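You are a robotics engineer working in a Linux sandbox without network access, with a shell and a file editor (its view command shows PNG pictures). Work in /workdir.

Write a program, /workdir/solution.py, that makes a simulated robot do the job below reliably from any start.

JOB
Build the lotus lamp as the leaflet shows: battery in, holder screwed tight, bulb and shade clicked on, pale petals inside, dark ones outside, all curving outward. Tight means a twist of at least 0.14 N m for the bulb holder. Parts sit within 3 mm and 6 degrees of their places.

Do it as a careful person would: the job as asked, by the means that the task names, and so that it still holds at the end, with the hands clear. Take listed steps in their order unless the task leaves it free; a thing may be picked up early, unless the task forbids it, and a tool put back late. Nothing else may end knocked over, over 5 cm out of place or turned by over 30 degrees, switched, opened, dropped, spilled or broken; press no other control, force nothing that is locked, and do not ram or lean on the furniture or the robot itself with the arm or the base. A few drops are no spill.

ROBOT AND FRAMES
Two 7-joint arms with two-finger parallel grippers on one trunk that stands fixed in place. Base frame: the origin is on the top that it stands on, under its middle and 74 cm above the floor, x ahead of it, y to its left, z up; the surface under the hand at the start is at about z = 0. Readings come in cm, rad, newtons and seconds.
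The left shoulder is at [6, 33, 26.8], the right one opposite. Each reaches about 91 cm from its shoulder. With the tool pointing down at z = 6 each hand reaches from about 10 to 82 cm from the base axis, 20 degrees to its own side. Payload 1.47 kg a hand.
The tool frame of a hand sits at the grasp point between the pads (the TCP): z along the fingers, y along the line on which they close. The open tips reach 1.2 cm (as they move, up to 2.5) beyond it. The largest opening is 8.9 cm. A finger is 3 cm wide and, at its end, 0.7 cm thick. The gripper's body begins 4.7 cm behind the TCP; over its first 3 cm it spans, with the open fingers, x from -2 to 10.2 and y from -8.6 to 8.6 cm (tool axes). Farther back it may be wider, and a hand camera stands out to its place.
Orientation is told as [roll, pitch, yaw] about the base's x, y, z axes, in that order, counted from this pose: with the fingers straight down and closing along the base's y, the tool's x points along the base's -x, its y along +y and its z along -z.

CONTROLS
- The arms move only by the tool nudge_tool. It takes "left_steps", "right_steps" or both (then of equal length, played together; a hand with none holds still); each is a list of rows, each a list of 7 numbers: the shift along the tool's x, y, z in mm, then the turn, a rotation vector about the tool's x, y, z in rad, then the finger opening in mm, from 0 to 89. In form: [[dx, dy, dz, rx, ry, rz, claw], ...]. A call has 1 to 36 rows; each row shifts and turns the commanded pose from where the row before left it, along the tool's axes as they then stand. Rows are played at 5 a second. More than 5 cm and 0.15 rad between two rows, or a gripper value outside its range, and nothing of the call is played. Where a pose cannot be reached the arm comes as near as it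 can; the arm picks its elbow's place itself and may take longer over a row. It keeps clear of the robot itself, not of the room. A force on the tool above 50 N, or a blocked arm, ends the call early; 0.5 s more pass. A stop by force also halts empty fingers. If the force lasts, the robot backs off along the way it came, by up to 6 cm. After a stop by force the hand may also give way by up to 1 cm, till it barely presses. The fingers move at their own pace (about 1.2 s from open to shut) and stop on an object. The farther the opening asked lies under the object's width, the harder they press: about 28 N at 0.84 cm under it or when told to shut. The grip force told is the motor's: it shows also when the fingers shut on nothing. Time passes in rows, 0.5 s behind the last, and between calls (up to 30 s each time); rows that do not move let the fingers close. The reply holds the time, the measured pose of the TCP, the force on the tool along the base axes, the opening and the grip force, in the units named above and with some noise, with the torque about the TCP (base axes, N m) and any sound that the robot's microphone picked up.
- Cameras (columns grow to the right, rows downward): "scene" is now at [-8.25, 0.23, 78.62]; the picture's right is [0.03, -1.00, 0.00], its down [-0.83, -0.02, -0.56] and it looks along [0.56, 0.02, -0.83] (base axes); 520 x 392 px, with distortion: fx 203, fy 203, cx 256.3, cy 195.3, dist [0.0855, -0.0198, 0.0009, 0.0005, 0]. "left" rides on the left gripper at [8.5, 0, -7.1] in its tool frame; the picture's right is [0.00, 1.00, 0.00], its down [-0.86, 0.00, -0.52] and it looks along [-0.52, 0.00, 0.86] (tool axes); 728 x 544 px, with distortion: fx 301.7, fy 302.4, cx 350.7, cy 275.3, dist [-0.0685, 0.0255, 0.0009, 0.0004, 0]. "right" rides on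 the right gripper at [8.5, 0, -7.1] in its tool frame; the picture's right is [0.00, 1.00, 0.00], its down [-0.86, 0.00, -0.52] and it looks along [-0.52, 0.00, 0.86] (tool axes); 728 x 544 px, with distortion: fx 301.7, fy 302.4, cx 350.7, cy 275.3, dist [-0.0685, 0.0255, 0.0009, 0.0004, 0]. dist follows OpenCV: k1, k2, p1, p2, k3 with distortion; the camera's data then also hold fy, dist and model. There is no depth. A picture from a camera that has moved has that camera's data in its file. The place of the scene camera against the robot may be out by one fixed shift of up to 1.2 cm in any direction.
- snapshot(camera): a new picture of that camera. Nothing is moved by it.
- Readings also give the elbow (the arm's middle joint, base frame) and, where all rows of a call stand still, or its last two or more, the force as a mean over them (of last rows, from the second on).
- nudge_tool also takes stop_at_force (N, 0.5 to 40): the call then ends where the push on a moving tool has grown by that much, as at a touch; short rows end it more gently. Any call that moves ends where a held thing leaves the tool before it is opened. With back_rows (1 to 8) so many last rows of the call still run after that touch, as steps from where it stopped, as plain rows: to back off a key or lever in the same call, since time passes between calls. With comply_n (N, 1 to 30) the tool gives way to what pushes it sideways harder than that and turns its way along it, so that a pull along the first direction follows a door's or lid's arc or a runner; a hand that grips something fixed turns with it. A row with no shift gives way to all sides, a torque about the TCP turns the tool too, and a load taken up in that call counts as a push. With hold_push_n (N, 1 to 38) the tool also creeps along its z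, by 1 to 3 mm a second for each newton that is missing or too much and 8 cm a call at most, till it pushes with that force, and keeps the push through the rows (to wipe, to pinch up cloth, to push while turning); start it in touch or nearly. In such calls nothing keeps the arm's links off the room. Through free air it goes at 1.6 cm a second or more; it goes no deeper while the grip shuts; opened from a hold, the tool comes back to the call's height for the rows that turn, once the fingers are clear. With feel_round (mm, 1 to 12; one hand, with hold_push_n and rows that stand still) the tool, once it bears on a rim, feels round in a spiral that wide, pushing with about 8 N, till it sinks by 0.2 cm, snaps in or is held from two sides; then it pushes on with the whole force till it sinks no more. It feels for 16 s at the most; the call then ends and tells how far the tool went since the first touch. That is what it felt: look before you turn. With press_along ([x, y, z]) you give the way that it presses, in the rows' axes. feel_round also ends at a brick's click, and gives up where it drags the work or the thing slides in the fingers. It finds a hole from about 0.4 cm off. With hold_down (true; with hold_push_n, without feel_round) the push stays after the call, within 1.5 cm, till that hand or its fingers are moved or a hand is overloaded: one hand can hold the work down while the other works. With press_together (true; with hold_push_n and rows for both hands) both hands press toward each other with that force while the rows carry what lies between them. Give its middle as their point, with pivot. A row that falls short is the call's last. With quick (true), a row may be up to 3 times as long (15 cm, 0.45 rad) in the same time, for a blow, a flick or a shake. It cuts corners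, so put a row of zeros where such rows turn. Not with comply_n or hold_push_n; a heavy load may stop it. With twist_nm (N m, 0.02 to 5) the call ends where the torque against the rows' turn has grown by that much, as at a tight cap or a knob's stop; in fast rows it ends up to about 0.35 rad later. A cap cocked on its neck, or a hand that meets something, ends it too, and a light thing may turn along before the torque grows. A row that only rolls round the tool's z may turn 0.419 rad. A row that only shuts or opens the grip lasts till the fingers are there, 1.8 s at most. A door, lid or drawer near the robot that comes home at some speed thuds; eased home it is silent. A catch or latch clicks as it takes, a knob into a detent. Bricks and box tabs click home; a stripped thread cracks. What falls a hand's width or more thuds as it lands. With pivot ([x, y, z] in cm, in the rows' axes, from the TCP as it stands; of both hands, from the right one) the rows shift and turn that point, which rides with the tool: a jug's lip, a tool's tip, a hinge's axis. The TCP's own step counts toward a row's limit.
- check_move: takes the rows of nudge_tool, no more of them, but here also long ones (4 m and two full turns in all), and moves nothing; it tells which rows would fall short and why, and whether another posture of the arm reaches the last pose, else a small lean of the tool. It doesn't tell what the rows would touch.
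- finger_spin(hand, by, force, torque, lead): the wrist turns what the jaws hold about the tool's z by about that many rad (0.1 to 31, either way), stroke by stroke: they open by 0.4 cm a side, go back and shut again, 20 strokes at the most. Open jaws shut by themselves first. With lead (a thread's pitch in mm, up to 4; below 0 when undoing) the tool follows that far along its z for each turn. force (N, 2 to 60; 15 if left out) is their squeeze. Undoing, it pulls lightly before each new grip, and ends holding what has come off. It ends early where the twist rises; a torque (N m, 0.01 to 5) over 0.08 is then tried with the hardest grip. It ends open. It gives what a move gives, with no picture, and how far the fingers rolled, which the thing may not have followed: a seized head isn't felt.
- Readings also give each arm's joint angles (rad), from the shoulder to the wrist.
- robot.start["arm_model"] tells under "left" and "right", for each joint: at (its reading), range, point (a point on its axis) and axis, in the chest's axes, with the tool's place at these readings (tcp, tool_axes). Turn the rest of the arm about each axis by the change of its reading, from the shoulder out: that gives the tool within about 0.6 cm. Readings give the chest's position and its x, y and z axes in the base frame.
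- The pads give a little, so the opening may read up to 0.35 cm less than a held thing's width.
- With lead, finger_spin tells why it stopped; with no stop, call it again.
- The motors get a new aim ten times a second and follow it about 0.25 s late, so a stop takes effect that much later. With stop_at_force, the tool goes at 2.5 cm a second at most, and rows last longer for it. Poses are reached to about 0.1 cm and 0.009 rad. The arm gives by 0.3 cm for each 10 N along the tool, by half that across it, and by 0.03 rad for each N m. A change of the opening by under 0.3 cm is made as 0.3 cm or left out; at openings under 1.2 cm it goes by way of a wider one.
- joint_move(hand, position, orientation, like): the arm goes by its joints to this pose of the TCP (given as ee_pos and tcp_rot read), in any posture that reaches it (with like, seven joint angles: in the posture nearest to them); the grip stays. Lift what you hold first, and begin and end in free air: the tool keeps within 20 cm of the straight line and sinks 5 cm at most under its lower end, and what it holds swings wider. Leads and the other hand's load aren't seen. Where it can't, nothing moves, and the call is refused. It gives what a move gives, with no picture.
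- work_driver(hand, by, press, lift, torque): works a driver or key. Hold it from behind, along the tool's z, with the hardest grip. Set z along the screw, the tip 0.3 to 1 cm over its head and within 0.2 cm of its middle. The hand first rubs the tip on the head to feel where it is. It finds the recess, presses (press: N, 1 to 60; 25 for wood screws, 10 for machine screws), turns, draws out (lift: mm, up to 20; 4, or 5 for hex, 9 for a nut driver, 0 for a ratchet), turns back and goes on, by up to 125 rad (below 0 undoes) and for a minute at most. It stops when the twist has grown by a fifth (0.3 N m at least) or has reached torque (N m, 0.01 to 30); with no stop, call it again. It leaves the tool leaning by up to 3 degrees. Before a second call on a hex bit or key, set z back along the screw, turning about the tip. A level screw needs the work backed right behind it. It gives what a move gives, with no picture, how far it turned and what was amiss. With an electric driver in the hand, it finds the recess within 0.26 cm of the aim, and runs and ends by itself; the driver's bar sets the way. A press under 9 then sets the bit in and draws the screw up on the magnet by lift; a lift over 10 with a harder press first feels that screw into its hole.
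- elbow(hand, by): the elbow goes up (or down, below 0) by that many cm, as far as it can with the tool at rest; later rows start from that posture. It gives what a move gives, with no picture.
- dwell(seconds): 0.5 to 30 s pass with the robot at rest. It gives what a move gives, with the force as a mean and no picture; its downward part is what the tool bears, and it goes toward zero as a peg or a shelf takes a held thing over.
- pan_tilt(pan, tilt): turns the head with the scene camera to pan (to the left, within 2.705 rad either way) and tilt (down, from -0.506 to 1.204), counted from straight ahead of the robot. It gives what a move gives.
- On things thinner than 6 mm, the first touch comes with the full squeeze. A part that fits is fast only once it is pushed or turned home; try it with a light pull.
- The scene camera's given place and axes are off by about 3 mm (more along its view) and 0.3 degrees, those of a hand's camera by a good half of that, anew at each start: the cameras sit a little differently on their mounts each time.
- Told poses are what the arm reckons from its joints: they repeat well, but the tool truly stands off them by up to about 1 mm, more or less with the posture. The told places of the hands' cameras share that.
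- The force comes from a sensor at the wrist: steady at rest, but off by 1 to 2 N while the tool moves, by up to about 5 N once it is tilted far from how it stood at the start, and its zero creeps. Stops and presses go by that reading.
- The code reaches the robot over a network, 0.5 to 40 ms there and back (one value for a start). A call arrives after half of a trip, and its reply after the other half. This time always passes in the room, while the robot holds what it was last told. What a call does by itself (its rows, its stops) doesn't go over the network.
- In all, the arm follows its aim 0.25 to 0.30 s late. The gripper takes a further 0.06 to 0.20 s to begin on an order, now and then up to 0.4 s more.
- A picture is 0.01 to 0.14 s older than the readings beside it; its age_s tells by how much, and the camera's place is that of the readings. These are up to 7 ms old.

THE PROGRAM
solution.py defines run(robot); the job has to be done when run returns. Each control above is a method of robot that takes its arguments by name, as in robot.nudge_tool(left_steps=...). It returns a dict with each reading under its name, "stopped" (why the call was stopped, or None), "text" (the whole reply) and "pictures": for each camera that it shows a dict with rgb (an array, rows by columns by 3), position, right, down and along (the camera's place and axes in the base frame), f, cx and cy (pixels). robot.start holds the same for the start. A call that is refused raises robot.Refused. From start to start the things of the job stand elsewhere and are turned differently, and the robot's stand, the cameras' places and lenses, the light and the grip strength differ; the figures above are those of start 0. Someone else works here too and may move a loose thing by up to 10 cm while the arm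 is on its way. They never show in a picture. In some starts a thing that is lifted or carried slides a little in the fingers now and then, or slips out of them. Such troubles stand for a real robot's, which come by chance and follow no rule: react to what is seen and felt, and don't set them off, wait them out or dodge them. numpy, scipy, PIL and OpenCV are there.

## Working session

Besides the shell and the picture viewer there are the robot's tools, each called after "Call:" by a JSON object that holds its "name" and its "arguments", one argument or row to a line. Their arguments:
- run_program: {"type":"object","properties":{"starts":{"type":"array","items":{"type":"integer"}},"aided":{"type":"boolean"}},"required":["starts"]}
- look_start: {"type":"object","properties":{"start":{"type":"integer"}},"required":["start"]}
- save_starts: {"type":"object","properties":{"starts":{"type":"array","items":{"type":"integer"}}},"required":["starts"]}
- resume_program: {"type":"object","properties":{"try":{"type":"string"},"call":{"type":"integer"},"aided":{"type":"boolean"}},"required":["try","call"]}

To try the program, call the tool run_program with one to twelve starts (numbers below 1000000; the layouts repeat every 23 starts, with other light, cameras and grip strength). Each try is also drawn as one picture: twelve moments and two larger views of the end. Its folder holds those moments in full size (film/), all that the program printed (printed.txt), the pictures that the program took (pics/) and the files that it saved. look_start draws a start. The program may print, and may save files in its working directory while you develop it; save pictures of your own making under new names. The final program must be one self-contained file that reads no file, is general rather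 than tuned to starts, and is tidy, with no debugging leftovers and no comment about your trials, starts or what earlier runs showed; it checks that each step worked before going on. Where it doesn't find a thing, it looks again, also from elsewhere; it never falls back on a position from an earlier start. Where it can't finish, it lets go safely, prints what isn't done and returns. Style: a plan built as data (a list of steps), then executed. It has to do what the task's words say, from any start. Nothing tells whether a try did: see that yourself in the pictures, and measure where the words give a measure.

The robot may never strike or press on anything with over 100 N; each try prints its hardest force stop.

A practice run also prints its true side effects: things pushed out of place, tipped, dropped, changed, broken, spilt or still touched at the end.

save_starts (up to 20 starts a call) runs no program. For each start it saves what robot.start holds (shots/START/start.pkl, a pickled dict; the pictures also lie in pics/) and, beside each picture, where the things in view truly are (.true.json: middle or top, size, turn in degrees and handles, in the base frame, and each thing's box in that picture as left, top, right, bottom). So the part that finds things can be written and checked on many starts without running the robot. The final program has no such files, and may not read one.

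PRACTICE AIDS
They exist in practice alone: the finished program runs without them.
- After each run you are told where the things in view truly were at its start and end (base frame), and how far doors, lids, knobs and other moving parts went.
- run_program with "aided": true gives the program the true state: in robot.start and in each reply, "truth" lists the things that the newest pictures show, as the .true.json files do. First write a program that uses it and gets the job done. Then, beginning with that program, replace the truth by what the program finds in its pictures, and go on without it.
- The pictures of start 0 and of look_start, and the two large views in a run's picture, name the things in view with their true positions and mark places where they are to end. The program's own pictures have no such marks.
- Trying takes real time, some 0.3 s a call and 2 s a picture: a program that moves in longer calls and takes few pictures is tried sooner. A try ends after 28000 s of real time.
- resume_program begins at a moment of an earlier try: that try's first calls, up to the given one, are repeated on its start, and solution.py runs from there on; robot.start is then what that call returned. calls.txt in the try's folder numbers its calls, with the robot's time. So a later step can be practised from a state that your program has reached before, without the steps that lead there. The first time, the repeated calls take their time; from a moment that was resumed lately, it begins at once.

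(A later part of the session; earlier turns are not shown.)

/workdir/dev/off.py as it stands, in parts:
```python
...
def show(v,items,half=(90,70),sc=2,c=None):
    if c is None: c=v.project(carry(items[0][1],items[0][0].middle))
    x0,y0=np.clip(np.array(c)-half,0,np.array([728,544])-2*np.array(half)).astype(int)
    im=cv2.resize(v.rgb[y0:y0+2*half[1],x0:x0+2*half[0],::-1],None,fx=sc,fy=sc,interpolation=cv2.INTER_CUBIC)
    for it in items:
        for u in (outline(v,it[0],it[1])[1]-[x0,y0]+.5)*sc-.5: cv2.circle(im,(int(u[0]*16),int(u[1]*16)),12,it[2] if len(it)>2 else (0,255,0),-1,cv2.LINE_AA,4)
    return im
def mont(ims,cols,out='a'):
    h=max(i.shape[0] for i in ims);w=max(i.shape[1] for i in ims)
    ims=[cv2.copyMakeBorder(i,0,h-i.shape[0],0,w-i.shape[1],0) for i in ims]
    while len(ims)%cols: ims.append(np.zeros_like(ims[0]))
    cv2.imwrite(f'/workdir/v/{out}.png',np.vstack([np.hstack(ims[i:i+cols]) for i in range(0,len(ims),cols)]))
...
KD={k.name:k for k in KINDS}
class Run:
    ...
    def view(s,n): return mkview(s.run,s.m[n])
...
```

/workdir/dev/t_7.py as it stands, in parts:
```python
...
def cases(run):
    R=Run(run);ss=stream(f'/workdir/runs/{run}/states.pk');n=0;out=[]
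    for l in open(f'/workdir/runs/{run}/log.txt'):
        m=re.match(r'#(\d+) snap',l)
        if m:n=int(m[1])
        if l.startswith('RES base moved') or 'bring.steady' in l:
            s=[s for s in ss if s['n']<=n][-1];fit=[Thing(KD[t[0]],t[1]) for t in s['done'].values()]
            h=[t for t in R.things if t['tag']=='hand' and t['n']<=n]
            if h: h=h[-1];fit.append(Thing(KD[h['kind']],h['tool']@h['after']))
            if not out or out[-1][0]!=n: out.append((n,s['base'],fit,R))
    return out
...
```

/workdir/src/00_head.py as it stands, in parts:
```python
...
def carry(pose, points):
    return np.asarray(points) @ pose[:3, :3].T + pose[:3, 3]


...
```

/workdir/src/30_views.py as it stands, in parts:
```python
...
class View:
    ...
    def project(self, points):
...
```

```bash
cd /workdir && grep -n -A3 "RES feel_round" runs/046_start482/log.txt | cut -c1-500; for f in runs/0[34]?_start*/log.txt; do awk -v f=$f '/====/{step=$3" "$4} /RES feel_round/{getline; a=$0; getline; print f, step, a, "||", $0}' $f; done | sed 's/q\[[^]]*\]//g; s/runs\///; s/\/log.txt//' | cut -c1-330 | tail -40
```

```text
926:RES feel_round
927-#189 t365.8 nudge R [43.75, 1.54, 11.68] [0.004, -0.042, 2.901] F[0.5, -1.7, 8.7] w1.89 g17.9 T0.01 q[ 0.77  0.29 -0.04  2.    0.06  0.88  0.93] {'hold_push_n': 8, 'feel_round': 4, 'press_along': [0.04398580404090518, -0.004995139967659041, 0.9990196682846532]} the right tool went since the first touch: [-0.53, -0.33, -0.76]
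928-RES   lowered [ 0.14 -0.56 -0.22] F[ 0.5 -1.7  8.7] w1.89
929-#190 t367.4 nudge R [43.72, 1.54, 11.67] [0.005, -0.042, 2.901] F[-0.4, 0.8, 0.7] w3.07 g0.1 T0.0 q[ 0.77  0.29 -0.04  2.    0.06  0.88  0.93]  
045_start240 dark petal #760 t1174.9 nudge L [54.95, 6.21, 14.43] [0.225, -0.017, 1.978] F[0.3, -0.1, 1.1] w0.51 g26.3 T0.0  {'hold_push_n': 8, 'feel_round': 4, 'press_along': [0.011999712002073573, -0.20844489091341917, 0.9779604973433027]} the left tool went since the first touch: [0.25, -0.02, -1.68] | stopped in row 3 (left 
045_start240 dark petal #808 t1253.0 nudge R [38.76, 12.49, 16.88] [-0.183, -0.03, 0.467] F[2.1, 1.3, 6.3] w0.48 g25.5 T0.09  {'hold_push_n': 8, 'feel_round': 4, 'press_along': [0.015999317342071405, 0.1790066581292916, 0.9837177634819708]} the right tool went since the first touch: [-0.34, -0.15, -0.18] || #809 t1254.7 nudge R 
045_start240 dark petal #832 t1304.1 nudge R [39.07, 12.88, 17.17] [-0.141, 0.012, 0.409] F[-4.6, 0.3, 9.4] w0.48 g26.2 T-0.2  {'hold_push_n': 8, 'feel_round': 4, 'press_along': [0.004999979166692706, 0.13954137035893738, 0.9902036185384714]} the right tool went since the first touch: [0.03, 0.44, -0.27] || #833 t1305.8 nudge R 
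045_start240 dark petal #854 t1349.0 nudge R [38.6, 12.24, 17.23] [-0.14, -0.047, 0.433] F[1.4, 2.2, 7.5] w0.48 g26.0 T0.06  {'hold_push_n': 8, 'feel_round': 4, 'press_along': [0.03299401082611982, 0.1444137607221484, 0.9889671687996986]} the right tool went since the first touch: [-0.39, -0.15, -0.14] || #855 t1350.8 nudge R [3
045_start240 dark petal #911 t1435.6 nudge R [39.76, 12.91, 15.53] [-0.138, -0.03, 0.362] F[0.0, 0.6, 1.0] w0.44 g26.2 T-0.01  {'hold_push_n': 8, 'feel_round': 4, 'press_along': [0.032994010826119816, 0.14540265551924597, 0.9888222605795023]} the right tool went since the first touch: [-0.09, 0.13, -1.71] | stopped in row 3 (rig
045_start240 dark petal #933 t1481.1 nudge R [39.74, 13.27, 16.92] [-0.157, -0.028, 0.415] F[-2.7, -0.2, 7.6] w0.54 g26.4 T-0.19  {'hold_push_n': 8, 'feel_round': 4, 'press_along': [0.03799085532693705, 0.14537683793899103, 0.9886466860827423]} the right tool went since the first touch: [-0.27, 0.49, -0.4] || #934 t1482.8 nudge 
045_start240 dark petal #958 t1530.4 nudge R [39.41, 13.07, 17.05] [-0.152, -0.014, 0.422] F[-0.8, -0.3, 7.9] w0.48 g26.3 T-0.09  {'hold_push_n': 8, 'feel_round': 4, 'press_along': [0.015999317342071412, 0.14249488894184215, 0.9896662207381031]} the right tool went since the first touch: [-0.33, 0.33, -0.31] || #959 t1532.2 nudg
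045_start241 bulb clicked #209 t386.1 nudge R [43.8, 1.92, 11.54] [0.038, 0.061, -1.778] F[-0.5, 0.2, 1.4] w1.93 g16.7 T0.0  {'hold_push_n': 8, 'feel_round': 4, 'press_along': [-0.05597073525575548, -0.03992664729537282, 0.9976337702938294]} the right tool went since the first touch: [-0.03, -0.06, -0.63] | stopped in row 3 (rig
045_start244 dark petal #753 t1163.0 nudge L [33.2, -2.32, 14.51] [0.215, -0.005, -1.171] F[0.7, 0.2, 1.2] w0.53 g26.6 T0.03  {'hold_push_n': 8, 'feel_round': 4, 'press_along': [-0.004999979166692703, -0.2133447614634844, 0.9769641820273769]} the left tool went since the first touch: [-0.14, 0.02, -1.66] | stopped in row 3 (left
045_start245 bulb clicked #273 t476.3 nudge R [44.21, 2.15, 11.47] [0.03, 0.036, -1.295] F[0.3, 0.5, 1.9] w1.86 g17.3 T0.0  {'hold_push_n': 8, 'feel_round': 4, 'press_along': [-0.04398580404090518, 0.017981607767365845, 0.9988703173210101]} the right tool went since the first touch: [0.12, 0.22, -0.75] | stopped in row 3 (right 
045_start245 dark petal #760 t1150.0 nudge R [33.24, -2.42, 14.49] [0.22, 0.002, -1.157] F[0.5, -0.1, 0.8] w0.53 g23.9 T0.0  {'hold_push_n': 8, 'feel_round': 4, 'press_along': [0.004999979166692717, -0.20845729410278008, 0.9780186893631835]} the right tool went since the first touch: [-0.12, -0.13, -1.62] | stopped in row 3 (rig
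045_start249 bulb clicked #227 t421.5 nudge R [44.0, -2.92, 11.92] [-0.094, -0.105, -1.311] F[5.0, -0.7, 7.3] w1.94 g17.3 T0.0  {'hold_push_n': 8, 'feel_round': 4, 'press_along': [0.10281797541510752, 0.10425171053384921, 0.9892219390926917]} the right tool went since the first touch: [-0.24, -0.07, -0.48] || RES   lowered [-0. 
045_start249 pale petal #453 t733.0 nudge L [43.94, 4.19, 14.32] [-0.13, -0.021, 0.018] F[-1.0, 0.3, 1.2] w0.46 g25.8 T0.03  {'hold_push_n': 8, 'feel_round': 4, 'press_along': [-0.0029999955000020247, 0.1326076437489738, 0.9911640695900679]} the left tool went since the first touch: [-0.19, 0.08, -1.65] | stopped in row 3 (left 
045_start249 dark petal #989 t1459.2 nudge R [33.27, 1.54, 14.42] [-0.228, 0.007, 1.163] F[-1.2, 0.1, 1.0] w0.53 g26.5 T0.0  {'hold_push_n': 8, 'feel_round': 4, 'press_along': [-0.0, 0.21822962308086935, 0.9758974493306056]} the right tool went since the first touch: [-0.07, 0.1, -1.59] | stopped in row 3 (right hand): it sank a
045_start250 battery in #76 t123.7 nudge R [43.97, -3.13, 8.12] [0.0, -0.297, 1.372] F[0.1, 0.5, 0.6] w2.96 g26.9 T0.02  {'hold_push_n': 8, 'feel_round': 4, 'press_along': [0.3041061505029745, -0.0009526379935315687, 0.9526376759855322]} the right tool went since the first touch: [0.03, 0.12, -1.47] | stopped in row 3 (right han
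045_start250 bulb clicked #306 t738.3 nudge R [44.02, -3.1, 11.79] [-0.031, 0.07, -1.291] F[0.1, -0.6, 1.5] w1.92 g17.1 T0.0  {'hold_push_n': 8, 'feel_round': 4, 'press_along': [-0.0679476067814459, 0.03989691446662854, 0.9968908460552321]} the right tool went since the first touch: [-0.03, 0.05, -0.54] | stopped in row 3 (right
046_start460 pale petal #521 t847.4 nudge L [38.97, 2.0, 13.74] [-0.147, -0.002, 0.777] F[-0.1, 0.6, 0.2] w0.44 g26.4 T0.01  {'hold_push_n': 8, 'feel_round': 4, 'press_along': [6.938893903907228e-18, 0.14251313023335946, 0.9897929115280071]} the left tool went since the first touch: [-0.03, 0.06, -1.57] | stopped in row 3 (left 
046_start460 dark petal #638 t1011.0 nudge R [54.77, 1.49, 14.51] [-0.217, -0.021, -1.202] F[-0.6, -0.3, 0.5] w0.51 g26.3 T0.03  {'hold_push_n': 8, 'feel_round': 4, 'press_along': [0.010999778168008761, 0.20942515550714738, 0.9777628082112051]} the right tool went since the first touch: [0.08, 0.21, -1.63] | stopped in row 3 (ri
046_start460 dark petal #678 t1073.9 nudge R [39.52, 7.74, 14.5] [-0.223, -0.019, 0.384] F[-0.8, 0.2, 0.3] w0.51 g26.2 T0.0  {'hold_push_n': 8, 'feel_round': 4, 'press_along': [0.008999878500492067, 0.21138448875954866, 0.9773615503480994]} the right tool went since the first touch: [-0.13, 0.09, -1.61] | stopped in row 3 (right
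046_start460 dark petal #718 t1142.5 nudge R [32.64, -7.48, 14.29] [-0.226, -0.004, 1.998] F[5.1, -2.3, 7.7] w0.61 g27.0 T-0.41  {'hold_push_n': 8, 'feel_round': 4, 'press_along': [0.006999942833473383, 0.20160369271565193, 0.9794421636236321]} the right tool went since the first touch: [-0.76, -0.1, -0.36] || RES   lowered [ 0.
046_start460 dark petal #805 t1264.7 nudge R [48.49, 8.0, 14.52] [-0.234, -0.012, -0.375] F[-0.5, -0.1, 0.7] w0.51 g26.6 T-0.02  {'hold_push_n': 8, 'feel_round': 4, 'press_along': [0.011999712002073597, 0.21430886669418406, 0.9766922322656826]} the right tool went since the first touch: [0.09, 0.19, -1.64] | stopped in row 3 (ri
046_start460 dark petal #832 t1300.7 nudge L [33.26, 1.33, 14.62] [-0.209, 0.024, 1.171] F[-0.1, 0.7, 0.6] w0.51 g26.2 T0.0  {'hold_push_n': 8, 'feel_round': 4, 'press_along': [-0.016999181178498704, 0.20745178447145465, 0.9780975334591482]} the left tool went since the first touch: [-0.07, 0.06, -1.64] | stopped in row 3 (left 
046_start460 dark petal #882 t1369.8 nudge R [39.51, -13.8, 14.51] [-0.223, 0.007, 2.726] F[-0.5, -0.3, -0.1] w0.51 g26.9 T0.01  {'hold_push_n': 8, 'feel_round': 4, 'press_along': [0.008999878500492074, 0.20649505906887702, 0.978406251394132]} the right tool went since the first touch: [-0.31, -0.11, -1.64] | stopped in row 3 (r
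046_start461 dark petal #942 t1436.6 nudge R [33.48, 6.58, 14.49] [-0.215, -0.009, 1.154] F[0.9, -0.1, 0.4] w0.53 g26.9 T0.0  {'hold_push_n': 8, 'feel_round': 4, 'press_along': [0.001999998666666905, 0.2133470016060679, 0.9769744402547252]} the right tool went since the first touch: [-0.06, -0.03, -1.57] | stopped in row 3 (righ
046_start464 pale petal #337 t548.6 nudge L [43.69, 9.21, 13.9] [-0.15, -0.014, 0.004] F[-0.1, 0.4, 0.8] w0.45 g26.6 T-0.02  {'hold_push_n': 8, 'feel_round': 4, 'press_along': [-0.0019999986666669337, 0.15042652781412305, 0.9886191682013457]} the left tool went since the first touch: [-0.26, 0.11, -1.64] | stopped in row 3 (left
046_start464 pale petal #452 t702.9 nudge L [48.85, 7.15, 13.97] [-0.131, -0.021, -0.79] F[-0.2, 0.4, 0.7] w0.45 g25.7 T0.01  {'hold_push_n': 8, 'feel_round': 4, 'press_along': [-0.0039999893333418565, 0.14449127377263, 0.9894979898357024]} the left tool went since the first touch: [-0.19, 0.18, -1.59] | stopped in row 3 (left h
046_start464 dark petal #955 t1396.3 nudge R [55.1, -2.55, 15.52] [-0.154, -0.019, -1.942] F[-1.3, -0.4, 1.3] w0.45 g25.7 T-0.04  {'hold_push_n': 8, 'feel_round': 4, 'press_along': [0.015999317342071426, 0.15238426152060336, 0.9881918126990368]} the right tool went since the first touch: [0.24, 0.07, -1.68] | stopped in row 3 (r
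046_start467 dark petal #693 t1077.7 nudge L [39.46, 7.65, 14.69] [-0.206, 0.002, 0.388] F[-0.1, 0.0, 1.9] w0.52 g24.1 T0.0  {'hold_push_n': 8, 'feel_round': 4, 'press_along': [-0.0069999428334733965, 0.20454110758309813, 0.9788329459662701]} the left tool went since the first touch: [-0.11, 0.01, -1.57] | stopped in row 3 (left
046_start468 battery in #102 t162.1 nudge R [44.09, 1.99, 7.92] [0.004, 0.124, 2.911] F[-0.4, 0.6, 0.3] w3.04 g15.3 T-0.02  {'hold_push_n': 8, 'feel_round': 4, 'press_along': [-0.12665887804737272, 0.0019838913444733906, 0.9919443496421126]} the right tool went since the first touch: [0.01, 0.02, -1.7] | stopped in row 3 (right 
046_start472 bulb clicked #192 t347.9 nudge R [44.01, 2.0, 11.79] [0.005, 0.061, -2.344] F[-1.2, 0.4, 1.7] w1.89 g18.0 T0.0  {'hold_push_n': 8, 'feel_round': 4, 'press_along': [-0.05597073525575547, -0.004992141247989967, 0.9984199293487135]} the right tool went since the first touch: [-0.02, 0.08, -0.57] | stopped in row 3 (rig
046_start472 dark petal #654 t984.1 nudge R [39.73, 12.85, 14.58] [-0.22, -0.003, 0.358] F[-0.4, -0.8, 1.1] w0.51 g26.7 T0.01  {'hold_push_n': 8, 'feel_round': 4, 'press_along': [0.008999878500492074, 0.21626863384901096, 0.9762924153142126]} the right tool went since the first touch: [-0.04, 0.11, -1.66] | stopped in row 3 (rig
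046_start472 dark petal #694 t1035.7 nudge R [33.25, -2.49, 14.45] [-0.232, 0.009, 1.967] F[-1.0, -0.8, 1.1] w0.51 g26.3 T-0.03  {'hold_push_n': 8, 'feel_round': 4, 'press_along': [-0.004999979166692717, 0.221153564556404, 0.9752261794539405]} the right tool went since the first touch: [-0.14, -0.09, -1.65] | stopped in row 3 (r
046_start473 bulb clicked #198 t372.5 nudge R [44.19, 2.07, 11.61] [-0.028, -0.012, -2.827] F[-0.8, -0.9, 1.7] w1.92 g17.5 T0.0  {'hold_push_n': 8, 'feel_round': 4, 'press_along': [0.016999181178498725, 0.025993314279420917, 0.9995175713573183]} the right tool went since the first touch: [0.06, 0.01, -0.57] | stopped in row 3 (r
046_start473 pale petal #546 t867.9 nudge L [38.91, 7.12, 13.66] [-0.152, 0.005, 0.773] F[-0.6, 0.4, 1.8] w0.44 g26.2 T0.01  {'hold_push_n': 8, 'feel_round': 4, 'press_along': [-0.0019999986666669467, 0.14745999783943575, 0.9890659983249486]} the left tool went since the first touch: [-0.05, 0.07, -1.59] | stopped in row 3 (left
046_start473 dark petal #779 t1181.6 nudge L [48.71, -8.74, 14.8] [-0.192, -0.025, -2.725] F[1.0, 1.0, 1.8] w0.51 g26.1 T-0.01  {'hold_push_n': 8, 'feel_round': 4, 'press_along': [0.00499997916669271, 0.19866684743359997, 0.9800543270345412]} the left tool went since the first touch: [0.28, 0.02, -1.67] | stopped in row 3 (left 
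046_start477 pale petal #464 t741.4 nudge L [48.99, 7.44, 14.18] [-0.14, -0.002, -0.799] F[0.2, -0.1, 0.7] w0.43 g24.2 T0.03  {'hold_push_n': 8, 'feel_round': 4, 'press_along': [0.0029999955000020243, 0.13458970535140302, 0.990896872151902]} the left tool went since the first touch: [0.02, 0.22, -1.71] | stopped in row 3 (left h
046_start477 dark petal #729 t1132.3 nudge R [39.42, 12.84, 14.76] [-0.187, 0.0, 0.37] F[-0.4, -0.2, 0.8] w0.52 g24.9 T-0.01  {'hold_push_n': 8, 'feel_round': 4, 'press_along': [-6.938893903907228e-18, 0.19768916504590728, 0.980264757105677]} the right tool went since the first touch: [-0.07, 0.12, -1.68] | stopped in row 3 (rig
046_start481 bulb clicked #202 t354.4 nudge R [43.93, 1.85, 11.72] [0.014, 0.057, -2.329] F[0.5, -0.9, 1.9] w1.88 g17.7 T0.01  {'hold_push_n': 8, 'feel_round': 4, 'press_along': [-0.0519765685014963, -0.013980619554042733, 0.9985504386878483]} the right tool went since the first touch: [-0.01, -0.06, -0.61] | stopped in row 3 (r
046_start481 dark petal #994 t1475.6 nudge R [39.6, -8.8, 14.42] [-0.225, -0.005, 2.745] F[2.1, -0.7, 0.3] w0.52 g26.6 T0.11  {'hold_push_n': 8, 'feel_round': 4, 'press_along': [0.002999995500002038, 0.2143233333998375, 0.9767581628977471]} the right tool went since the first touch: [-0.05, -0.15, -1.63] | stopped in row 3 (righ
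046_start482 bulb clicked #189 t365.8 nudge R [43.75, 1.54, 11.68] [0.004, -0.042, 2.901] F[0.5, -1.7, 8.7] w1.89 g17.9 T0.01  {'hold_push_n': 8, 'feel_round': 4, 'press_along': [0.04398580404090518, -0.004995139967659041, 0.9990196682846532]} the right tool went since the first touch: [-0.53, -0.33, -0.76] || RES   lowered [ 0.
```

```bash
cd /workdir && for f in runs/0[234]?_start*/log.txt; do awk -v f=$f '/====/{step=$3" "$4} /RES feel_round/{getline; a=$0; print step, "##", a}' $f; done | sed -E 's/ ## .*first touch: \[[^]]*\]/ ##/; s/\((left|right) hand\)//; s/[0-9.]+/N/g' | sort | uniq -c | cut -c1-260; grep -n -B40 -A3 "RES feel_round" runs/046_start482/log.txt | grep -v -E "best_of|snap " | sed 's/q\[[^]]*\]//g' | cut -c1-200
```

```text
      5 battery in ## | stopped in row N : it sank and bears again, or is held from two sides; the commanded pose is now the measured one
      5 bulb clicked ##
     12 bulb clicked ## | stopped in row N : it sank and bears again, or is held from two sides; the commanded pose is now the measured one
      1 bulb clicked ## | stopped in row N : the held thing left the tool; the commanded pose is now the measured one
      8 dark petal ##
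     26 dark petal ## | stopped in row N : it sank and bears again, or is held from two sides; the commanded pose is now the measured one
      2 holder screwed ##
      2 holder screwed ## | stopped in row N : it sank and bears again, or is held from two sides; the commanded pose is now the measured one
     19 pale petal ##
     12 pale petal ## | stopped in row N : it sank and bears again, or is held from two sides; the commanded pose is now the measured one
      9 pale petal ## | stops so far: N, the hardest at N N
886-#170 t329.0 nudge L [43.94, 25.29, 29.5] [-0.005, 0.506, 1.571] F[0.3, -0.6, 0.8] w8.84 g0.2 T-0.01   
889-RES   measure.make_out 1v s0.78 foot[-0.04  0.03 -0.02] r[-0. -2. -0.] 
890-RES   measure.make_out 1v s0.51 foot[-0.11 -0.02  0.02] r[ 1. -1. -0.] 
891-RES   measure.make_out 2v s0.58 foot[-0.09 -0.02 -0.05] r[ 1. -2.  0.] 
892-RES   measure.make_out 2v s0.59 foot[-0.05 -0.05 -0.04] r[ 1. -0.  0.] 
893-RES   measure.make_out 2v s0.58 foot[ 0.02 -0.01 -0.07] r[ 0. -1. -0.] 
894-#173 t330.8 nudge L [40.01, 38.02, 27.99] [0.002, 0.005, 1.203] F[0.4, -0.6, 0.8] w8.84 g0.1 T0.0   
895-RES show ()
896-#174 t333.4 joint R [43.9, -10.02, 24.38] [0.018, 0.025, 2.89] F[-0.6, 0.7, 0.3] w1.92 g17.7 T-0.01   
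898-#176 t336.4 joint L [43.96, 2.78, 22.12] [-0.016, 1.471, 1.557] F[0.4, -1.2, 0.9] w8.88 g0.1 T-0.04   
900-RES   measure.make_out 1v s0.63 foot[0.   0.04 0.12] r[-1.  1. -0.] 
901-RES   measure.make_out 1v s0.00 foot[-0. -0.  0.] r[-0. -0.  0.] 
902-RES   measure.make_out 2v s0.58 foot[-0.11  0.04  0.39] r[-1.  4.  0.] 
903-RES   measure.make_out 2v s0.60 foot[-0.12  0.01  0.3 ] r[-0.  3.  0.] 
904-RES   measure.make_out 2v s0.58 foot[-0.11  0.04  0.39] r[-1.  4.  0.] 
905-RES bring n177
906-#178 t339.4 joint L [40.0, 38.07, 28.03] [0.0, 0.003, 1.204] F[0.2, -0.7, 0.8] w8.88 g0.0 T0.01   
907-#179 t341.0 nudge R [44.24, 1.89, 14.64] [-0.004, -0.04, 2.909] F[-0.9, 0.2, 0.6] w1.92 g18.1 T0.0   
909-RES   look_ahead.steady 1v s0.67 foot[ 0.   -0.01 -0.01] r[ 0.  0. -0.] 
910-RES   look_ahead.steady 1v s0.68 foot[ 0.02 -0.01 -0.02] r[ 0.  0. -0.] 
911-RES base moved [-0.   -0.01  0.  ] [ 0. -0.  0.] 
912-#181 t342.1 nudge R [44.28, 1.83, 13.88] [0.005, -0.045, 2.909] F[-0.4, 0.5, 0.2] w1.92 g18.2 T0.0   
914-RES   look_ahead.steady 1v s0.65 foot[ 0.01 -0.    0.  ] r[ 0. -0. -0.] 
915-RES   look_ahead.steady 1v s0.65 foot[ 0.02 -0.01 -0.02] r[ 0. -0. -0.] 
916-RES base moved [ 0.   -0.03  0.  ] [ 0. -0.  0.] 
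917-#183 t343.2 nudge R [44.27, 1.82, 13.57] [0.005, -0.045, 2.909] F[-0.9, 0.4, 1.0] w1.92 g17.6 T0.0   
918-#184 t343.9 nudge R [44.32, 1.83, 13.21] [0.005, -0.045, 2.909] F[-0.6, 0.6, 0.6] w1.92 g18.4 T0.0   
919-#185 t345.8 nudge R [44.31, 1.83, 12.46] [0.005, -0.045, 2.909] F[-0.8, 0.5, 1.1] w1.92 g17.7 T0.01  {'stop_at_force': 4} stopped in row 7 (right hand): the force on the tool changed by as much as
920-RES   feel short0.91 F[-0.8  0.5  1.1]
921-#186 t347.0 nudge R [44.32, 1.84, 12.46] [0.005, -0.045, 2.909] F[-1.0, 0.3, 1.6] w1.92 g18.0 T0.0  {'stop_at_force': 4} stopped in row 3 (right hand): the force on the tool changed by as much as 
922-RES   feel short0.91 F[-1.   0.3  1.6]
923-#187 t348.0 nudge R [44.26, 1.85, 12.46] [0.005, -0.042, 2.91] F[0.3, 0.5, 2.8] w1.92 g17.7 T0.0   
924-#188 t349.0 nudge R [44.27, 1.86, 12.46] [0.005, -0.044, 2.909] F[-1.7, -0.9, 7.4] w1.92 g18.6 T0.01   
925-RES   bear [0.02 0.02 0.91] F[-1.7 -0.9  7.4]
926:RES feel_round
927-#189 t365.8 nudge R [43.75, 1.54, 11.68] [0.004, -0.042, 2.901] F[0.5, -1.7, 8.7] w1.89 g17.9 T0.01  {'hold_push_n': 8, 'feel_round': 4, 'press_along': [0.04398580404090518, -0.004995139967659041,
928-RES   lowered [ 0.14 -0.56 -0.22] F[ 0.5 -1.7  8.7] w1.89
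929-#190 t367.4 nudge R [43.72, 1.54, 11.67] [0.005, -0.042, 2.901] F[-0.4, 0.8, 0.7] w3.07 g0.1 T0.0   
```

```bash
cd /workdir && cat src/20_shapes.py && cat src/30_views.py && cat dev/t_43.py dev/off.py
```

```text
# ---------------------------------------------------------------------------- shapes

# Each material's range of purpleness, warmth and lightness (logarithms, see View.colours).
MATERIALS = {
    'pale': ((0.3, 0.98), (-0.15, 0.4), (4.2, 9)),
    'dark': ((0.9, 9), (0.0, 0.7), (3.0, 9)),
    'tab': ((-0.4, 0.05), (0.54, 1.15), (3.8, 9)),
    'brass': ((-9, -0.28), (0.25, 9), (3.0, 9)),
    'flame': ((-9, -0.28), (0.35, 1.25), (4.45, 9)),
    'blue': ((-0.15, 0.35), (-9, 0.08), (3.0, 4.9)),
    'white': ((-0.22, 0.14), (-0.15, 0.31), (4.95, 9)),
    'steel': ((-0.22, 0.14), (-0.15, 0.33), (4.25, 9)),
    'black': ((-0.3, 0.16), (-0.15, 0.6), (0, 4.3)),
}
NAMES = list(MATERIALS)
RANGES = np.array(list(MATERIALS.values()), np.float32)


def likeness(colours, material):
    """How well the colours fit a material (a name, or one number for each colour), from 0 to 1."""
    limits = RANGES[NAMES.index(material) if isinstance(material, str) else material]
    inside = np.minimum(colours - limits[..., 0], limits[..., 1] - colours)
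    return np.clip(0.5 + inside / np.float32([0.25, 0.16, 0.4]), 0, 1).prod(-1)


class Shape:
    """A solid made of rings of points along its z axis, with a material for each band between two rings."""

    def __init__(self, rings, materials):
        rings = np.asarray(rings, float)
        count, around = rings.shape[:2]
        index = np.arange(count * around).reshape(count, around)
        beside = np.roll(index, -1, 1)
        self.points = rings.reshape(-1, 3)
        self.faces = np.stack([index[:-1], beside[:-1], beside[1:], index[1:]], -1).reshape(-1, 4)
        self.materials = np.repeat([NAMES.index(name) for name in materials], around)
        a, b, c, d = self.points[self.faces].transpose(1, 0, 2)
        self.centres, self.normals = (a + b + c + d) / 4, unit(np.cross(c - a, d - b))
        self.middle = (self.points.min(0) + self.points.max(0)) / 2

        edges = np.r_[np.stack([index[1:-1], beside[1:-1], index[:-2], index[1:-1]], -1).reshape(-1, 4),
                      np.stack([beside[:-1], beside[1:], index[:-1], beside[:-1]], -1).reshape(-1, 4)]
        lengths = np.linalg.norm(self.points[edges[:, 0]] - self.points[edges[:, 1]], axis=1)
        counts = np.ceil(lengths / 0.35 - 0.05).astype(int)
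        share = np.concatenate([(np.arange(n) + 0.5) / n for n in counts if n])[:, None]
        edges = np.repeat(edges, counts, 0)
        first, last = self.points[edges[:, 0]], self.points[edges[:, 1]]
        self.marks, self.runs, self.sides = first + share * (last - first), unit(last - first), edges[:, 2:]

        spans = np.linalg.norm(b - a, axis=1) + np.linalg.norm(c - d, axis=1)
        skin = [self.marks] + [np.linspace(a[i] + s * (d[i] - a[i]), b[i] + s * (c[i] - b[i]), int(spans[i]) + 2)
                               for i in np.flatnonzero(spans > 1.6) for s in (0.25, 0.75)]
        skin = np.concatenate(skin)
        self.skin = skin[np.unique(np.round(skin / 0.4), axis=0, return_index=True)[1]]


def turned(profile, around=20):
    """A round solid from (height, radius, material of the band up to there)."""
    circle = np.array([heading(angle) for angle in np.arange(around) * 2 * np.pi / around])
    return Shape([z * EZ + r * circle for z, r, _ in profile], [material for *_, material in profile[1:]])


def box_ring(centre, half_width, half_depth, normal=EY):
    return [centre + x * half_width * EX + y * half_depth * normal for x, y in ((1, 1), (-1, 1), (-1, -1), (1, -1))]


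class Petal(Shape):
    """A petal: z runs from the end of its tab toward the tip, x across, and the blade bends toward y."""

    TAB = 2.42
    STATIONS = (0, 0.1, 0.2, 0.3, 0.4, 0.5, 0.6, 0.7, 0.8, 0.88, 0.95, 1)
    WIDTHS = (0.51, 0.72, 0.87, 0.975, 1, 0.99, 0.935, 0.83, 0.67, 0.49, 0.29, 0.09)

    def __init__(self, material, rise, bend, half_width):
        self.material, self.rise, self.bend, self.half_width = material, rise, bend, half_width
        rings = [box_ring(0 * EZ, 0, 0), box_ring(0 * EZ, 0.8, 0.4), box_ring(self.TAB * EZ, 0.8, 0.4)]
        for share, width in zip(self.STATIONS, self.WIDTHS):
            section = self.section(share)
            rings.append(box_ring(section[:3, 3], width * half_width, 0.175, section[:3, 1]))
        super().__init__(rings + [box_ring(section[:3, 3], 0, 0)], ['tab'] * 3 + [material] * len(self.STATIONS))

    def section(self, share):
        """The frame on the blade's midline, at this share of the way from its root to its tip."""
        return aim((0, 1.49 * self.bend * np.cos(1.49 * share), self.rise), EX,
                   (0, 0.08 + self.bend * np.sin(1.49 * share), self.TAB + share * self.rise))


PALE, DARK = Petal('pale', 9.0, 2.46, 2.22), Petal('dark', 10.2, 4.2, 2.7)
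BATTERY = turned([(0, 0, None), (0, 1.52, 'steel'), (0.6, 1.52, 'steel'), (2.8, 1.52, 'blue'), (3.4, 1.52, 'steel'),
                  (3.4, 0, 'steel')])
HOLDER = turned([(0, 0, None), (0, 2.4, 'black'), (3.1, 2.4, 'black'), (3.1, 1.78, 'black'), (3.9, 1.78, 'brass'),
                 (3.9, 0.52, 'brass'), (3.9, 0, 'black')])
BULB = turned([(0, 0, None), (0, 0.4, 'steel'), (0.8, 0.4, 'steel'), (0.8, 0.81, 'white'), (1.95, 0.81, 'white'),
               (2.4, 0.98, 'flame'), (2.9, 0.99, 'flame'), (3.7, 0.65, 'flame'), (4.57, 0.18, 'flame'),
               (4.57, 0, 'flame')], 14)
SHADE = turned([(0, 0, None), (0, 1.92, 'steel'), (0, 2.26, 'white'), (5.82, 2.26, 'white'), (6.6, 1.35, 'white'),
                (6.6, 0, 'white')], 24)


def hand_boxes(width):
    """Boxes (low corner, high corner) round the fingers, the gripper's body and the camera, in the tool frame."""
    tip, half = tip_reach(width), width / 2
    finger = np.array([[(-1.5, 0, -4), (1.5, 0.7, 0)], [(-0.9, 0.7, -4), (0.9, 1.25, -0.8)],
                       [(-1.5, 0.2, -6.3), (1.5, 1.9, -4)], [(-1.2, 1.9, -7.5), (1.2, 3.3, -4.7)],
                       [(-1.2, 3.3, -9), (1.2, 5, -5.6)]]) + (0, half, tip)
    body = [[(-2.6, -5.6, -7.7), (2.6, 5.6, -4.7)], [(-4, -5.6, -16), (4, 5.6, -7.2)], [(5.5, -2.4, -11), (10.4, 2.4, -5.6)]]
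    return np.r_[finger, np.sort(finger * (1, -1, 1), 1), body]


def box_gaps(boxes, points):
    """Each point's distance from the nearest box; below zero inside."""
    over = np.maximum(boxes[:, 0] - points[..., None, :], points[..., None, :] - boxes[:, 1])
    return (np.linalg.norm(np.maximum(over, 0), axis=-1) + np.minimum(over.max(-1), 0)).min(-1)


def sweep(boxes, points, margin):
    """How far the boxes go along x until they come within the margin of each point in their way, and until they are past it."""
    over = np.maximum(boxes[:, 0] - points[:, None], points[:, None] - boxes[:, 1])
    point, box = np.nonzero(over[..., 1:].max(-1) < margin)
    return points[point, 0] - boxes[box, 1, 0] - margin, points[point, 0] - boxes[box, 0, 0] + margin


def box_corners(boxes):
    return np.stack([boxes[:, pick, (0, 1, 2)] for pick in itertools.product((0, 1), repeat=3)], 1)


# ---------------------------------------------------------------------------- pictures

WOOD = np.float32([-0.13, 0.43, 5.0])
SHADOW = 1.2


class View:
    """A picture of a hand camera, with the pose that it was taken from."""

    def __init__(self, picture, offset=np.zeros(3), mount=np.eye(4)):
        axes = np.array([picture['right'], picture['down'], picture['along']], float).T
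        self.told = frame(spin(unspin(axes)), picture['position'] + offset)
        self.pose = self.told @ mount
        self.rgb, self.tint = picture['rgb'], np.zeros(3, np.float32)
        self.lens = np.array([[picture['f'], 0, picture['cx']], [0, picture['fy'], picture['cy']], [0, 0, 1]])
        self.dist = np.array(picture['dist'], float)
        self.framed = np.zeros(self.rgb.shape[:2], np.uint8)
        self.framed[5:495, 5:-5] = 1          # the gripper's body fills the rows below
        self.free, self.hands, self.slack, self.shadow = self.framed.copy(), [], 0.06, 0.0

    place = property(lambda self: self.pose[:3, 3])

    def project(self, points):
        local = (points - self.place) @ self.pose[:3, :3]
        depth = np.maximum(local[..., 2], 0.1)
        x, y = np.clip(local[..., 0] / depth, -2, 2), np.clip(local[..., 1] / depth, -2, 2)
        k1, k2, p1, p2, k3 = self.dist
        r = x * x + y * y
        grow = 1 + r * (k1 + r * (k2 + r * k3)) + 2 * (p1 * y + p2 * x)
        return np.stack([self.lens[0, 0] * (x * grow + p2 * r) + self.lens[0, 2],
                         self.lens[1, 1] * (y * grow + p1 * r) + self.lens[1, 2]], -1)

    def rays(self, pixels):
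        flat = cv2.undistortPoints(np.array(pixels, float).reshape(-1, 1, 2), self.lens, self.dist)[:, 0]
        return unit(np.c_[flat, np.ones(len(flat))] @ self.pose[:3, :3].T)

    def at_height(self, pixels, z):
        rays = self.rays(pixels)
        return self.place + rays * ((z - self.place[2]) / np.minimum(rays[:, 2], -0.05))[:, None]

    def colours(self, pixels=None):
        """Purpleness, warmth and lightness at the pixels, or everywhere."""
        rgb = self.rgb if pixels is None else sample(self.rgb, pixels)
        mix = np.float32([[1, 1, 1 / 3], [-2, 0, 1 / 3], [1, -1, 1 / 3]])
        return np.log(rgb + np.float32(8)) @ mix - self.tint

    def balance(self, board):
        """Takes out the picture's exposure and colour cast, judged by these points on the wooden board."""
        pixels = self.project(board)
        self.tint = np.zeros(3, np.float32)
        colours = self.colours(pixels)
        wood = (sample(self.free, pixels) > 0) & (np.abs(colours - WOOD) < (0.2, 0.22, 0.9)).all(1)
        nearest = np.argsort(np.linalg.norm(board[wood] - self.place, axis=1))[:500]
        if len(nearest) > 40:
            self.tint = np.median(colours[wood][nearest], 0) - WOOD

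    def sees(self, points):
        """Whether the points are in the picture, with no hand before them."""
        seen = sample(self.framed, self.project(points)) > 0
        for boxes, pose in self.hands:
            eye, spots = carry(inverse(pose), self.place), carry(inverse(pose), points)
            cuts = (boxes + [[-0.12], [0.12]] - eye) / (spots - eye + 1e-9)[:, None, None]
            seen &= (np.maximum(cuts.min(2).max(-1), 0) > np.minimum(cuts.max(2).min(-1), 1)).all(1)
        return seen

    def add_hand(self, pose, width, own):
        boxes = hand_boxes(width)[:10 if own else None]
        self.hands.append((boxes, pose))
        for corners in carry(pose, box_corners(boxes)):
            if ((corners - self.place) @ self.pose[:3, 2]).min() > 1:
                cv2.fillConvexPoly(self.free, cv2.convexHull(self.project(corners).astype(np.int32)), 0)

    def behind(self, things):
        """The same picture without what these things hide."""
        view, mask = copy.copy(self), np.zeros_like(self.free)
        for thing in things:
            if ((thing.points - self.place) @ self.pose[:3, 2]).min() > 1:
                mask |= paint(self, thing.kind.shape, thing.pose)[0]
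        mask = cv2.dilate(mask, np.ones((3, 3))) == 0
        view.free, view.framed = self.free * mask, self.framed * mask
        return view

    def within(self, pose, slack):
        """The same picture, placed in the frame of a hand whose pose is known to within the slack.

        What that hand holds may lie in the shadow of its fingers.
        """
        view = copy.copy(self)
        view.pose, view.slack, view.shadow = inverse(pose) @ self.pose, slack, SHADOW
        view.hands = [(boxes, inverse(pose) @ hand) for boxes, hand in self.hands]
        return view


def sample(image, pixels):
    """The image's values at these places; zero outside of it."""
    if not pixels.size:
        return np.zeros(pixels.shape[:-1] + image.shape[2:], image.dtype)
    grid = pixels.astype(np.float32).reshape(-1, pixels.shape[-2], 2)
    return cv2.remap(image, grid, None, cv2.INTER_LINEAR).reshape(pixels.shape[:-1] + image.shape[2:])


def paint(view, shape, pose):
    """A picture of the shape's materials (numbered from 1), and how squarely each face is turned to the camera."""
    to_camera = carry(inverse(pose), view.place) - shape.centres
    facing = np.sum(unit(to_camera) * shape.normals, 1)
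    front = facing > 0
    corners = np.round(view.project(carry(pose, shape.points)) * 8).astype(np.int32)[shape.faces]
    image = np.zeros(view.free.shape, np.uint8)
    for face in np.flatnonzero(front)[np.argsort(-np.sum(to_camera[front] ** 2, 1))]:
        cv2.fillConvexPoly(image, corners[face], int(shape.materials[face]) + 1, 8, 3)
    return image, facing


def outline(view, shape, pose):
    """The shape's visible edges: points, their pixels, their outward normals in the picture, and the material inside."""
    image, facing = paint(view, shape, pose)
    front, (one, two) = facing > 0, shape.sides.T
    rim = front[one] != front[two]
    seam = front[one] & front[two] & (facing[one] + facing[two] > 0.5) & (shape.materials[one] != shape.materials[two])
    marks = np.flatnonzero(rim | seam)
    one, two = one[marks], two[marks]
    inner = np.where(front[one] & (~front[two] | (shape.materials[one] < shape.materials[two])), one, two)
    outward = np.where(rim[marks, None], shape.normals[one] + shape.normals[two],
                       shape.centres[one + two - inner] - shape.centres[inner])
    spots = shape.marks[marks]
    pixels, ahead, out = view.project(carry(pose, [spots, spots + 0.1 * shape.runs[marks], spots + 0.05 * outward]))
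    normals = unit(ahead - pixels) @ [[0, 1], [-1, 0]]
    normals *= np.sign(np.sum(normals * (out - pixels), 1, keepdims=True))
    material = shape.materials[inner]
    within, without = sample(image, np.round([pixels - 1.2 * normals, pixels + 2 * normals]))
    keep = (within == material + 1) & (without != material + 1) & view.sees(carry(pose, spots))
    return spots[keep], pixels[keep], normals[keep], material[keep]


def find_edges(view, pixels, normals, material, reach):
    """Where along each normal the material ends, in pixels, and how clear that edge is.

    With no material it looks for the end of a yellow gleam.
    """
    steps = np.arange(-reach - 3, reach + 3.1, 0.5)
    line = pixels[:, None] + steps[:, None] * normals[:, None]
    rgb = ndimage.gaussian_filter1d(sample(view.rgb, line).astype(np.float32), 1.2 if material is None else 2, 1)
    change = (rgb[:, 4:-6] - rgb[:, 6:-4]) / (rgb[:, 5:-5].mean(-1, keepdims=True) + 40)
    if material is None:
        contrast = np.maximum(change @ np.float32([0.5, 0.5, -0.5]), 0)
        clarity = np.sqrt(contrast)
    else:
        grey, colours = change.mean(-1), view.colours(line)
        like, lit = (likeness(colours + np.float32([0, 0, light]), material[:, None]) for light in (0, view.shadow))
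        contrast = np.sqrt(0.5 * grey ** 2 + 4 * ((change - grey[..., None]) ** 2).sum(-1))
        clarity = np.sqrt(contrast) * (0.15 + np.maximum(like, lit)[:, :-10]) * (1 - 0.6 * like[:, 10:])
    peak = (contrast[:, 1:-1] >= contrast[:, :-2]) & (contrast[:, 1:-1] >= contrast[:, 2:])
    steps, clarity = steps[6:-6], clarity[:, 1:-1] * peak
    rows, best = np.arange(len(pixels)), np.argmax(clarity * np.exp(-0.5 * (steps / reach) ** 2), 1)
    before, at, after = (contrast[rows, best + k] for k in range(3))
    fine = np.clip(0.25 * (before - after) / np.minimum(before - 2 * at + after, -1e-6), -0.5, 0.5)
    return steps[best] + fine, np.minimum(clarity[rows, best] / 0.3, 1)


def twist(change):
    return frame(spin(change[3:]), change[:3])


NUDGES = np.array([twist(0.01 * row) for row in np.eye(7, 6, -1)])


def refine(shape, pose, views, reaches=(7, 5, 3, 2, 2), play=(1.5, 0.4), edges=outline):
    """Moves the shape until its outline lies on the edges in the views.

    play is how far its place and its turn may be off. Returns the pose and the share of the outline that was found.
    """
    centre, count = shift(*shape.middle), 6 + 2 * len(views)
    slack = [view.slack * view.lens[0, 0] / np.linalg.norm(carry(pose, shape.middle) - view.place) for view in views]
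    stiffness = 1 / np.r_[np.repeat(play, 6 // len(play)), np.repeat(slack, 2)] ** 2
    total, support = np.zeros(count), 0.0
    for reach in reaches:
        slopes, offsets, clarities = [], [], []
        for i, view in enumerate(views):
            spots, pixels, normals, material = edges(view, shape, pose)
            if len(spots):
                moved = pose @ centre @ NUDGES @ inverse(centre)
                moved = view.project(spots @ moved[:, :3, :3].transpose(0, 2, 1) + moved[:, None, :3, 3])
                own = slice(6 + 2 * i, 8 + 2 * i)
                slope = np.zeros((len(spots), count))
                slope[:, :6], slope[:, own] = 100 * np.sum((moved[1:] - moved[0]) * normals, -1).T, normals
                offset, clarity = find_edges(view, pixels + total[own], normals, material, reach)
                slopes.append(slope)
                offsets.append(offset)
                clarities.append(clarity)
        if sum(map(len, offsets)) < 15:
            return pose, 0.0
        slope, offset, clarity = map(np.concatenate, (slopes, offsets, clarities))
        change = np.zeros(count)
        for scale in np.geomspace(reach, reach / 3.5, 5):
            weight = 0.3 * clarity ** 2 / (1 + ((offset - slope @ change) / scale) ** 2) ** 2
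            change = np.linalg.solve((slope.T * weight) @ slope + np.diag(stiffness),
                                     slope.T @ (weight * offset) - stiffness * total)
        pose, total = pose @ centre @ twist(change[:6]) @ inverse(centre), total + change
        support = np.mean(clarity / (1 + (offset - slope @ change) ** 2))
    return pose, float(support)


from off import *
R=Run(sys.argv[1]);ims=[]
for n in map(int,sys.argv[2:]):
    ts=[t for t in R.things if t['tag']!='stock' and n in t['views']]
    v=R.view(n)
    if ts:
        t=ts[0] if len(ts)==2 else ts[-1];T=t.get('tool',np.eye(4));sh=KD[t['kind']].shape
        im=show(v,[(sh,T@t['after'])],(80,70),2)
    else: im=show(v,[],(160,140),1,v.project(np.array([44,2,8.])))
    cv2.putText(im,f'#{n} {v.cam}',(4,14),0,.5,(255,255,0),1);ims.append(im)
mont(ims,5)
"""offline helpers: loads src/*.py"""
import glob,pickle,sys,time,json
for _f in sorted(glob.glob('/workdir/src/*.py')): exec(compile(open(_f).read(),_f,'exec'))
from scipy.optimize import least_squares
np.set_printoptions(precision=2,suppress=True,linewidth=180)
def pk(f): return pickle.load(open(f,'rb'))
def vw(f,mount=np.eye(4),cut=328):
    v=View(pk('/workdir/runs/'+f+'.pkl'),mount); v.free[cut:]=0; v.framed=v.free; v.name=f; return v
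def dpose(d): return frame(spin(d[3:6]),d[:3])
def show(v,items,half=(90,70),sc=2,c=None):
    if c is None: c=v.project(carry(items[0][1],items[0][0].middle))
    x0,y0=np.clip(np.array(c)-half,0,np.array([728,544])-2*np.array(half)).astype(int)
    im=cv2.resize(v.rgb[y0:y0+2*half[1],x0:x0+2*half[0],::-1],None,fx=sc,fy=sc,interpolation=cv2.INTER_CUBIC)
    for it in items:
        for u in (outline(v,it[0],it[1])[1]-[x0,y0]+.5)*sc-.5: cv2.circle(im,(int(u[0]*16),int(u[1]*16)),12,it[2] if len(it)>2 else (0,255,0),-1,cv2.LINE_AA,4)
    return im
def mont(ims,cols,out='a'):
    h=max(i.shape[0] for i in ims);w=max(i.shape[1] for i in ims)
    ims=[cv2.copyMakeBorder(i,0,h-i.shape[0],0,w-i.shape[1],0) for i in ims]
    while len(ims)%cols: ims.append(np.zeros_like(ims[0]))
    cv2.imwrite(f'/workdir/v/{out}.png',np.vstack([np.hstack(ims[i:i+cols]) for i in range(0,len(ims),cols)]))
def fit_shape(make,x,sig,groups,iters=(8,6,4,3,2,2,2),psig=(3,3,3,.5,.5,.5)):
    """groups: [(pose,[views])]; returns x, poses"""
    x=np.array(x,float);x0=x.copy();poses=[g[0] for g in groups];n=len(x)
    for reach in iters:
        sh=make(x);obs=[];(ed,shr)=sh.mark_edges;mid=shift(*sh.middle)
        for gi,(g,T) in enumerate(zip(groups,poses)):
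            for v in g[1]:
                m,p,nr,mat=outline(v,sh,T)
                if len(m)==0: continue
                m=cKDTree(sh.marks).query(m)[1]
                d,w=find_edges(v,p,nr,mat,reach);obs.append((gi,v,ed[m],shr[m],p+d[:,None]*nr,nr,w))
        def res(y):
            P=make(y[:n]).points;r=[]
            for gi,v,e,s,t,nr,w in obs:
                T=poses[gi]@mid@dpose(y[n+6*gi:])@inverse(mid);r.append(w*((v.project(carry(T,P[e[:,0]]*(1-s)+P[e[:,1]]*s))-t)*nr).sum(1))
            return np.r_[np.concatenate(r),.3*(y[:n]-x0)/sig,.3*y[n:]/np.tile(psig,len(poses))]
        s=least_squares(res,np.r_[x,np.zeros(6*len(poses))],loss='cauchy',f_scale=reach/4,max_nfev=12);x=s.x[:n]
        poses=[T@mid@dpose(s.x[n+6*i:])@inverse(mid) for i,T in enumerate(poses)]
    print(np.round(x,2).tolist(),'med',np.median(abs(s.fun)))
    return x,poses
def tri(vs,uvs):
    A=np.zeros((3,3));b=np.zeros(3)
    for v,uv in zip(vs,uvs):
        d=v.rays([uv])[0];M=np.eye(3)-np.outer(d,d);A+=M;b+=M@v.place
    return np.linalg.solve(A,b)
def lv(f,w=None,w2=None):
    d=pk(f if f.startswith('/') else '/workdir/runs/'+f+'.pkl');v=View.__new__(View);v.__dict__.update(d);v.tint=np.zeros(3,np.float32) if 'tint' not in d else d['tint']
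    if 'hands' not in d:
        v.framed=np.zeros_like(v.free);v.framed[5:495,5:-5]=1;v.hands=[];v.slack=.06;v.add_hand(v.tool,w or 8.9,True)
        if w2: v.add_hand(v.other,w2,False)
    v.name=f;return v
def stream(f):
    out=[]
    with open(f,'rb') as f:
        while True:
            try: out.append(pickle.load(f))
            except Exception: return out
def metas(run):
    out=stream(f'/workdir/runs/{run}/views.pk')
    fs=sorted(glob.glob(f'/workdir/runs/{run}/pics/*.json'),key=lambda f:int(f.split('/')[-1].split('_')[0]));fs=[f for f in fs if 'true' not in f and '/000_' not in f]
    js=[json.load(open(f))['position'] for f in fs];i=0
    for m in out:
        for j in range(i,len(fs)):
            if m['cam'] in fs[j][-11:] and np.abs(np.subtract(js[j],m['told'][:3,3])).max()<.25: m['file']=fs[j][:-4]+'png';i=j+1;break
    return out
KD={k.name:k for k in KINDS}
class Run:
    def __init__(s,run):
        s.run=glob.glob(f'/workdir/runs/*{run}')[-1].split('/')[-1];s.m={m['n']:m for m in metas(s.run)};s.things=stream(f'/workdir/runs/{s.run}/things.pk')
    def view(s,n): return mkview(s.run,s.m[n])
    def at(s,n,tag=None): return [t for t in s.things if t['n']==n and tag in(None,t['tag'])]
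    def pic(s,n,half=(110,90),sc=2,i=-1,k=-1,plain=False):
        t=s.at(n)[i];v=s.view(t['views'][k]);T=t.get('tool',np.eye(4));sh=KD[t['kind']].shape
        im=show(v,[] if plain else [(sh,T@t['after'])],half,sc,v.project(carry(T@t['after'],sh.middle)));cv2.putText(im,f'{s.run[9:]}#{n}',(4,14),0,.5,(255,255,0),1);return im
def mkview(run,m,off=0):
    v=View.__new__(View);v.shadow=0.;v.__dict__.update(m);v.free=cv2.imdecode(m['png'],0);v.framed=np.zeros_like(v.free);v.framed[5:495,5:-5]=1
    v.rgb=np.ascontiguousarray(cv2.imread(m['file'])[...,::-1]);return v
def survey(run,n=23):
    ms=metas(run)[:n];vs=[mkview(run,m) for m in ms]
    try: base,cal=pk(f'/workdir/runs/{run}/cal.pk')
    except FileNotFoundError: return None,vs,[]
    if run.startswith('021'):
        try: base,cal=pk(f'/workdir/runs/{run}/cal2.pk')
        except FileNotFoundError:
            base[2,3]=0;c={h:calibrate(base,[v for v in vs[:6] if v.cam==h]) for h in('left','right')};base=blend(c['left'][0],c['right'][0],.5)
            cal={h:(m,(base-b)[:3,3]) for h,(b,m) in c.items()};pickle.dump((base,cal),open(f'/workdir/runs/{run}/cal2.pk','wb'));print(cal['left'][1],base[:3,3])
        for v in vs: v.pose=shift(*cal[v.cam][1])@v.told@cal[v.cam][0]
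    for v in vs: v.balance(carry(base,BOARD))
    tr={}
    for m in ms:
        for t in m['truth'] or []: tr[(t['name'],round(t['centre'][0]),round(t['centre'][1]))]=t
    out=[]
    for t in tr.values():
        if not any(t['name']==o['name'] and np.linalg.norm(np.subtract(t['centre'],o['centre']))<.3 for o in out): out.append(t)
    return base,vs,out
RUNS=[f'021_start{s}' for s in(1,4,7,12,13,19)]
```

```bash
cd /workdir/dev && grep -n "fit_in_hand" -A22 ../src/45_find.py | sed -n 1,60p; cat > t_57.py <<'E'
from off import *
R=Run(sys.argv[1]);ims=[]
for n in map(int,sys.argv[2:]):
    ts=[t for t in R.things if t['tag']=='hand' and n in t['views']]
    v=R.view(n);t=ts[-1];T=t['tool'];sh=KD[t['kind']].shape
    im=show(v,[(sh,T@t['after'])],(90,80),2,v.project(carry(T@t['after'],sh.middle)))
    cv2.putText(im,f'#{n} {v.cam}',(4,14),0,.5,(255,255,0),1);ims.append(im)
mont(ims,3)
E
python t_57.py 046_start482 171 172 175 177 180 182
```

```text
167:def fit_in_hand(thing, views, play):
168-    """The thing, moved onto its outline in views that are placed in the tool frame.
169-
170-    Round parts stay midway between the pads, and all but the bulging bulb stay parallel to them.
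171-    """
172-    shape, pose, roll, (place, tilt) = thing.kind.shape, thing.pose, 0.0, play
173-    play = (place, place, place, tilt, tilt, tilt)
174-    if not thing.kind.is_petal:
175-        rocks = shape is BULB
176-        along = pose[:3, 2] * (1, rocks, 1)
177-        pose = aim(along, np.cross(EY, along), thing.middle * (1, 0, 1)) @ shift(*-shape.middle)
178-        play, roll = (place, 0.02, place, tilt if rocks else 0.005, tilt, 0.005), yaw_of(inverse(pose) @ thing.pose)
179-    fits = [Thing(thing.kind, *refine(shape, pose, views, (12, 8, 5, 3, 2, 2) if place > 0.2 else (4, 3, 2), play))]
180-    pads, across = shift(z=1.6), pose[:3, 0] * np.sign(pose[1, 0])
181-    if thing.kind.is_petal and 0.7 < across[1] < 0.99:
182-        squared = pads @ frame(spin(np.cross(across, EY))) @ inverse(pads) @ pose
183-        fits.append(Thing(thing.kind, *refine(shape, squared, views, (12, 8, 5, 3, 2, 2), play)))
184-    best = foremost(fits, 0.03)
185-    if best.support < 0.5 and place > 0.2 and (shape is not BULB or len(views) > 1):
186-        slips = [pads @ turn(EY, angle) @ inverse(pads) for angle in (-0.5, -0.3, -0.15, 0.15, 0.3, 0.5)]
187-        slips += [shift(x, 0, z) for x, z in ((0.9, 0), (-0.9, 0), (0, 0.9), (0, -0.9))]
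188-        slid = [Thing(thing.kind, *refine(shape, slip @ pose, views, (14, 8, 5, 3, 2, 2), play)) for slip in slips]
189-        best = foremost([best] + slid, 0.1)
```

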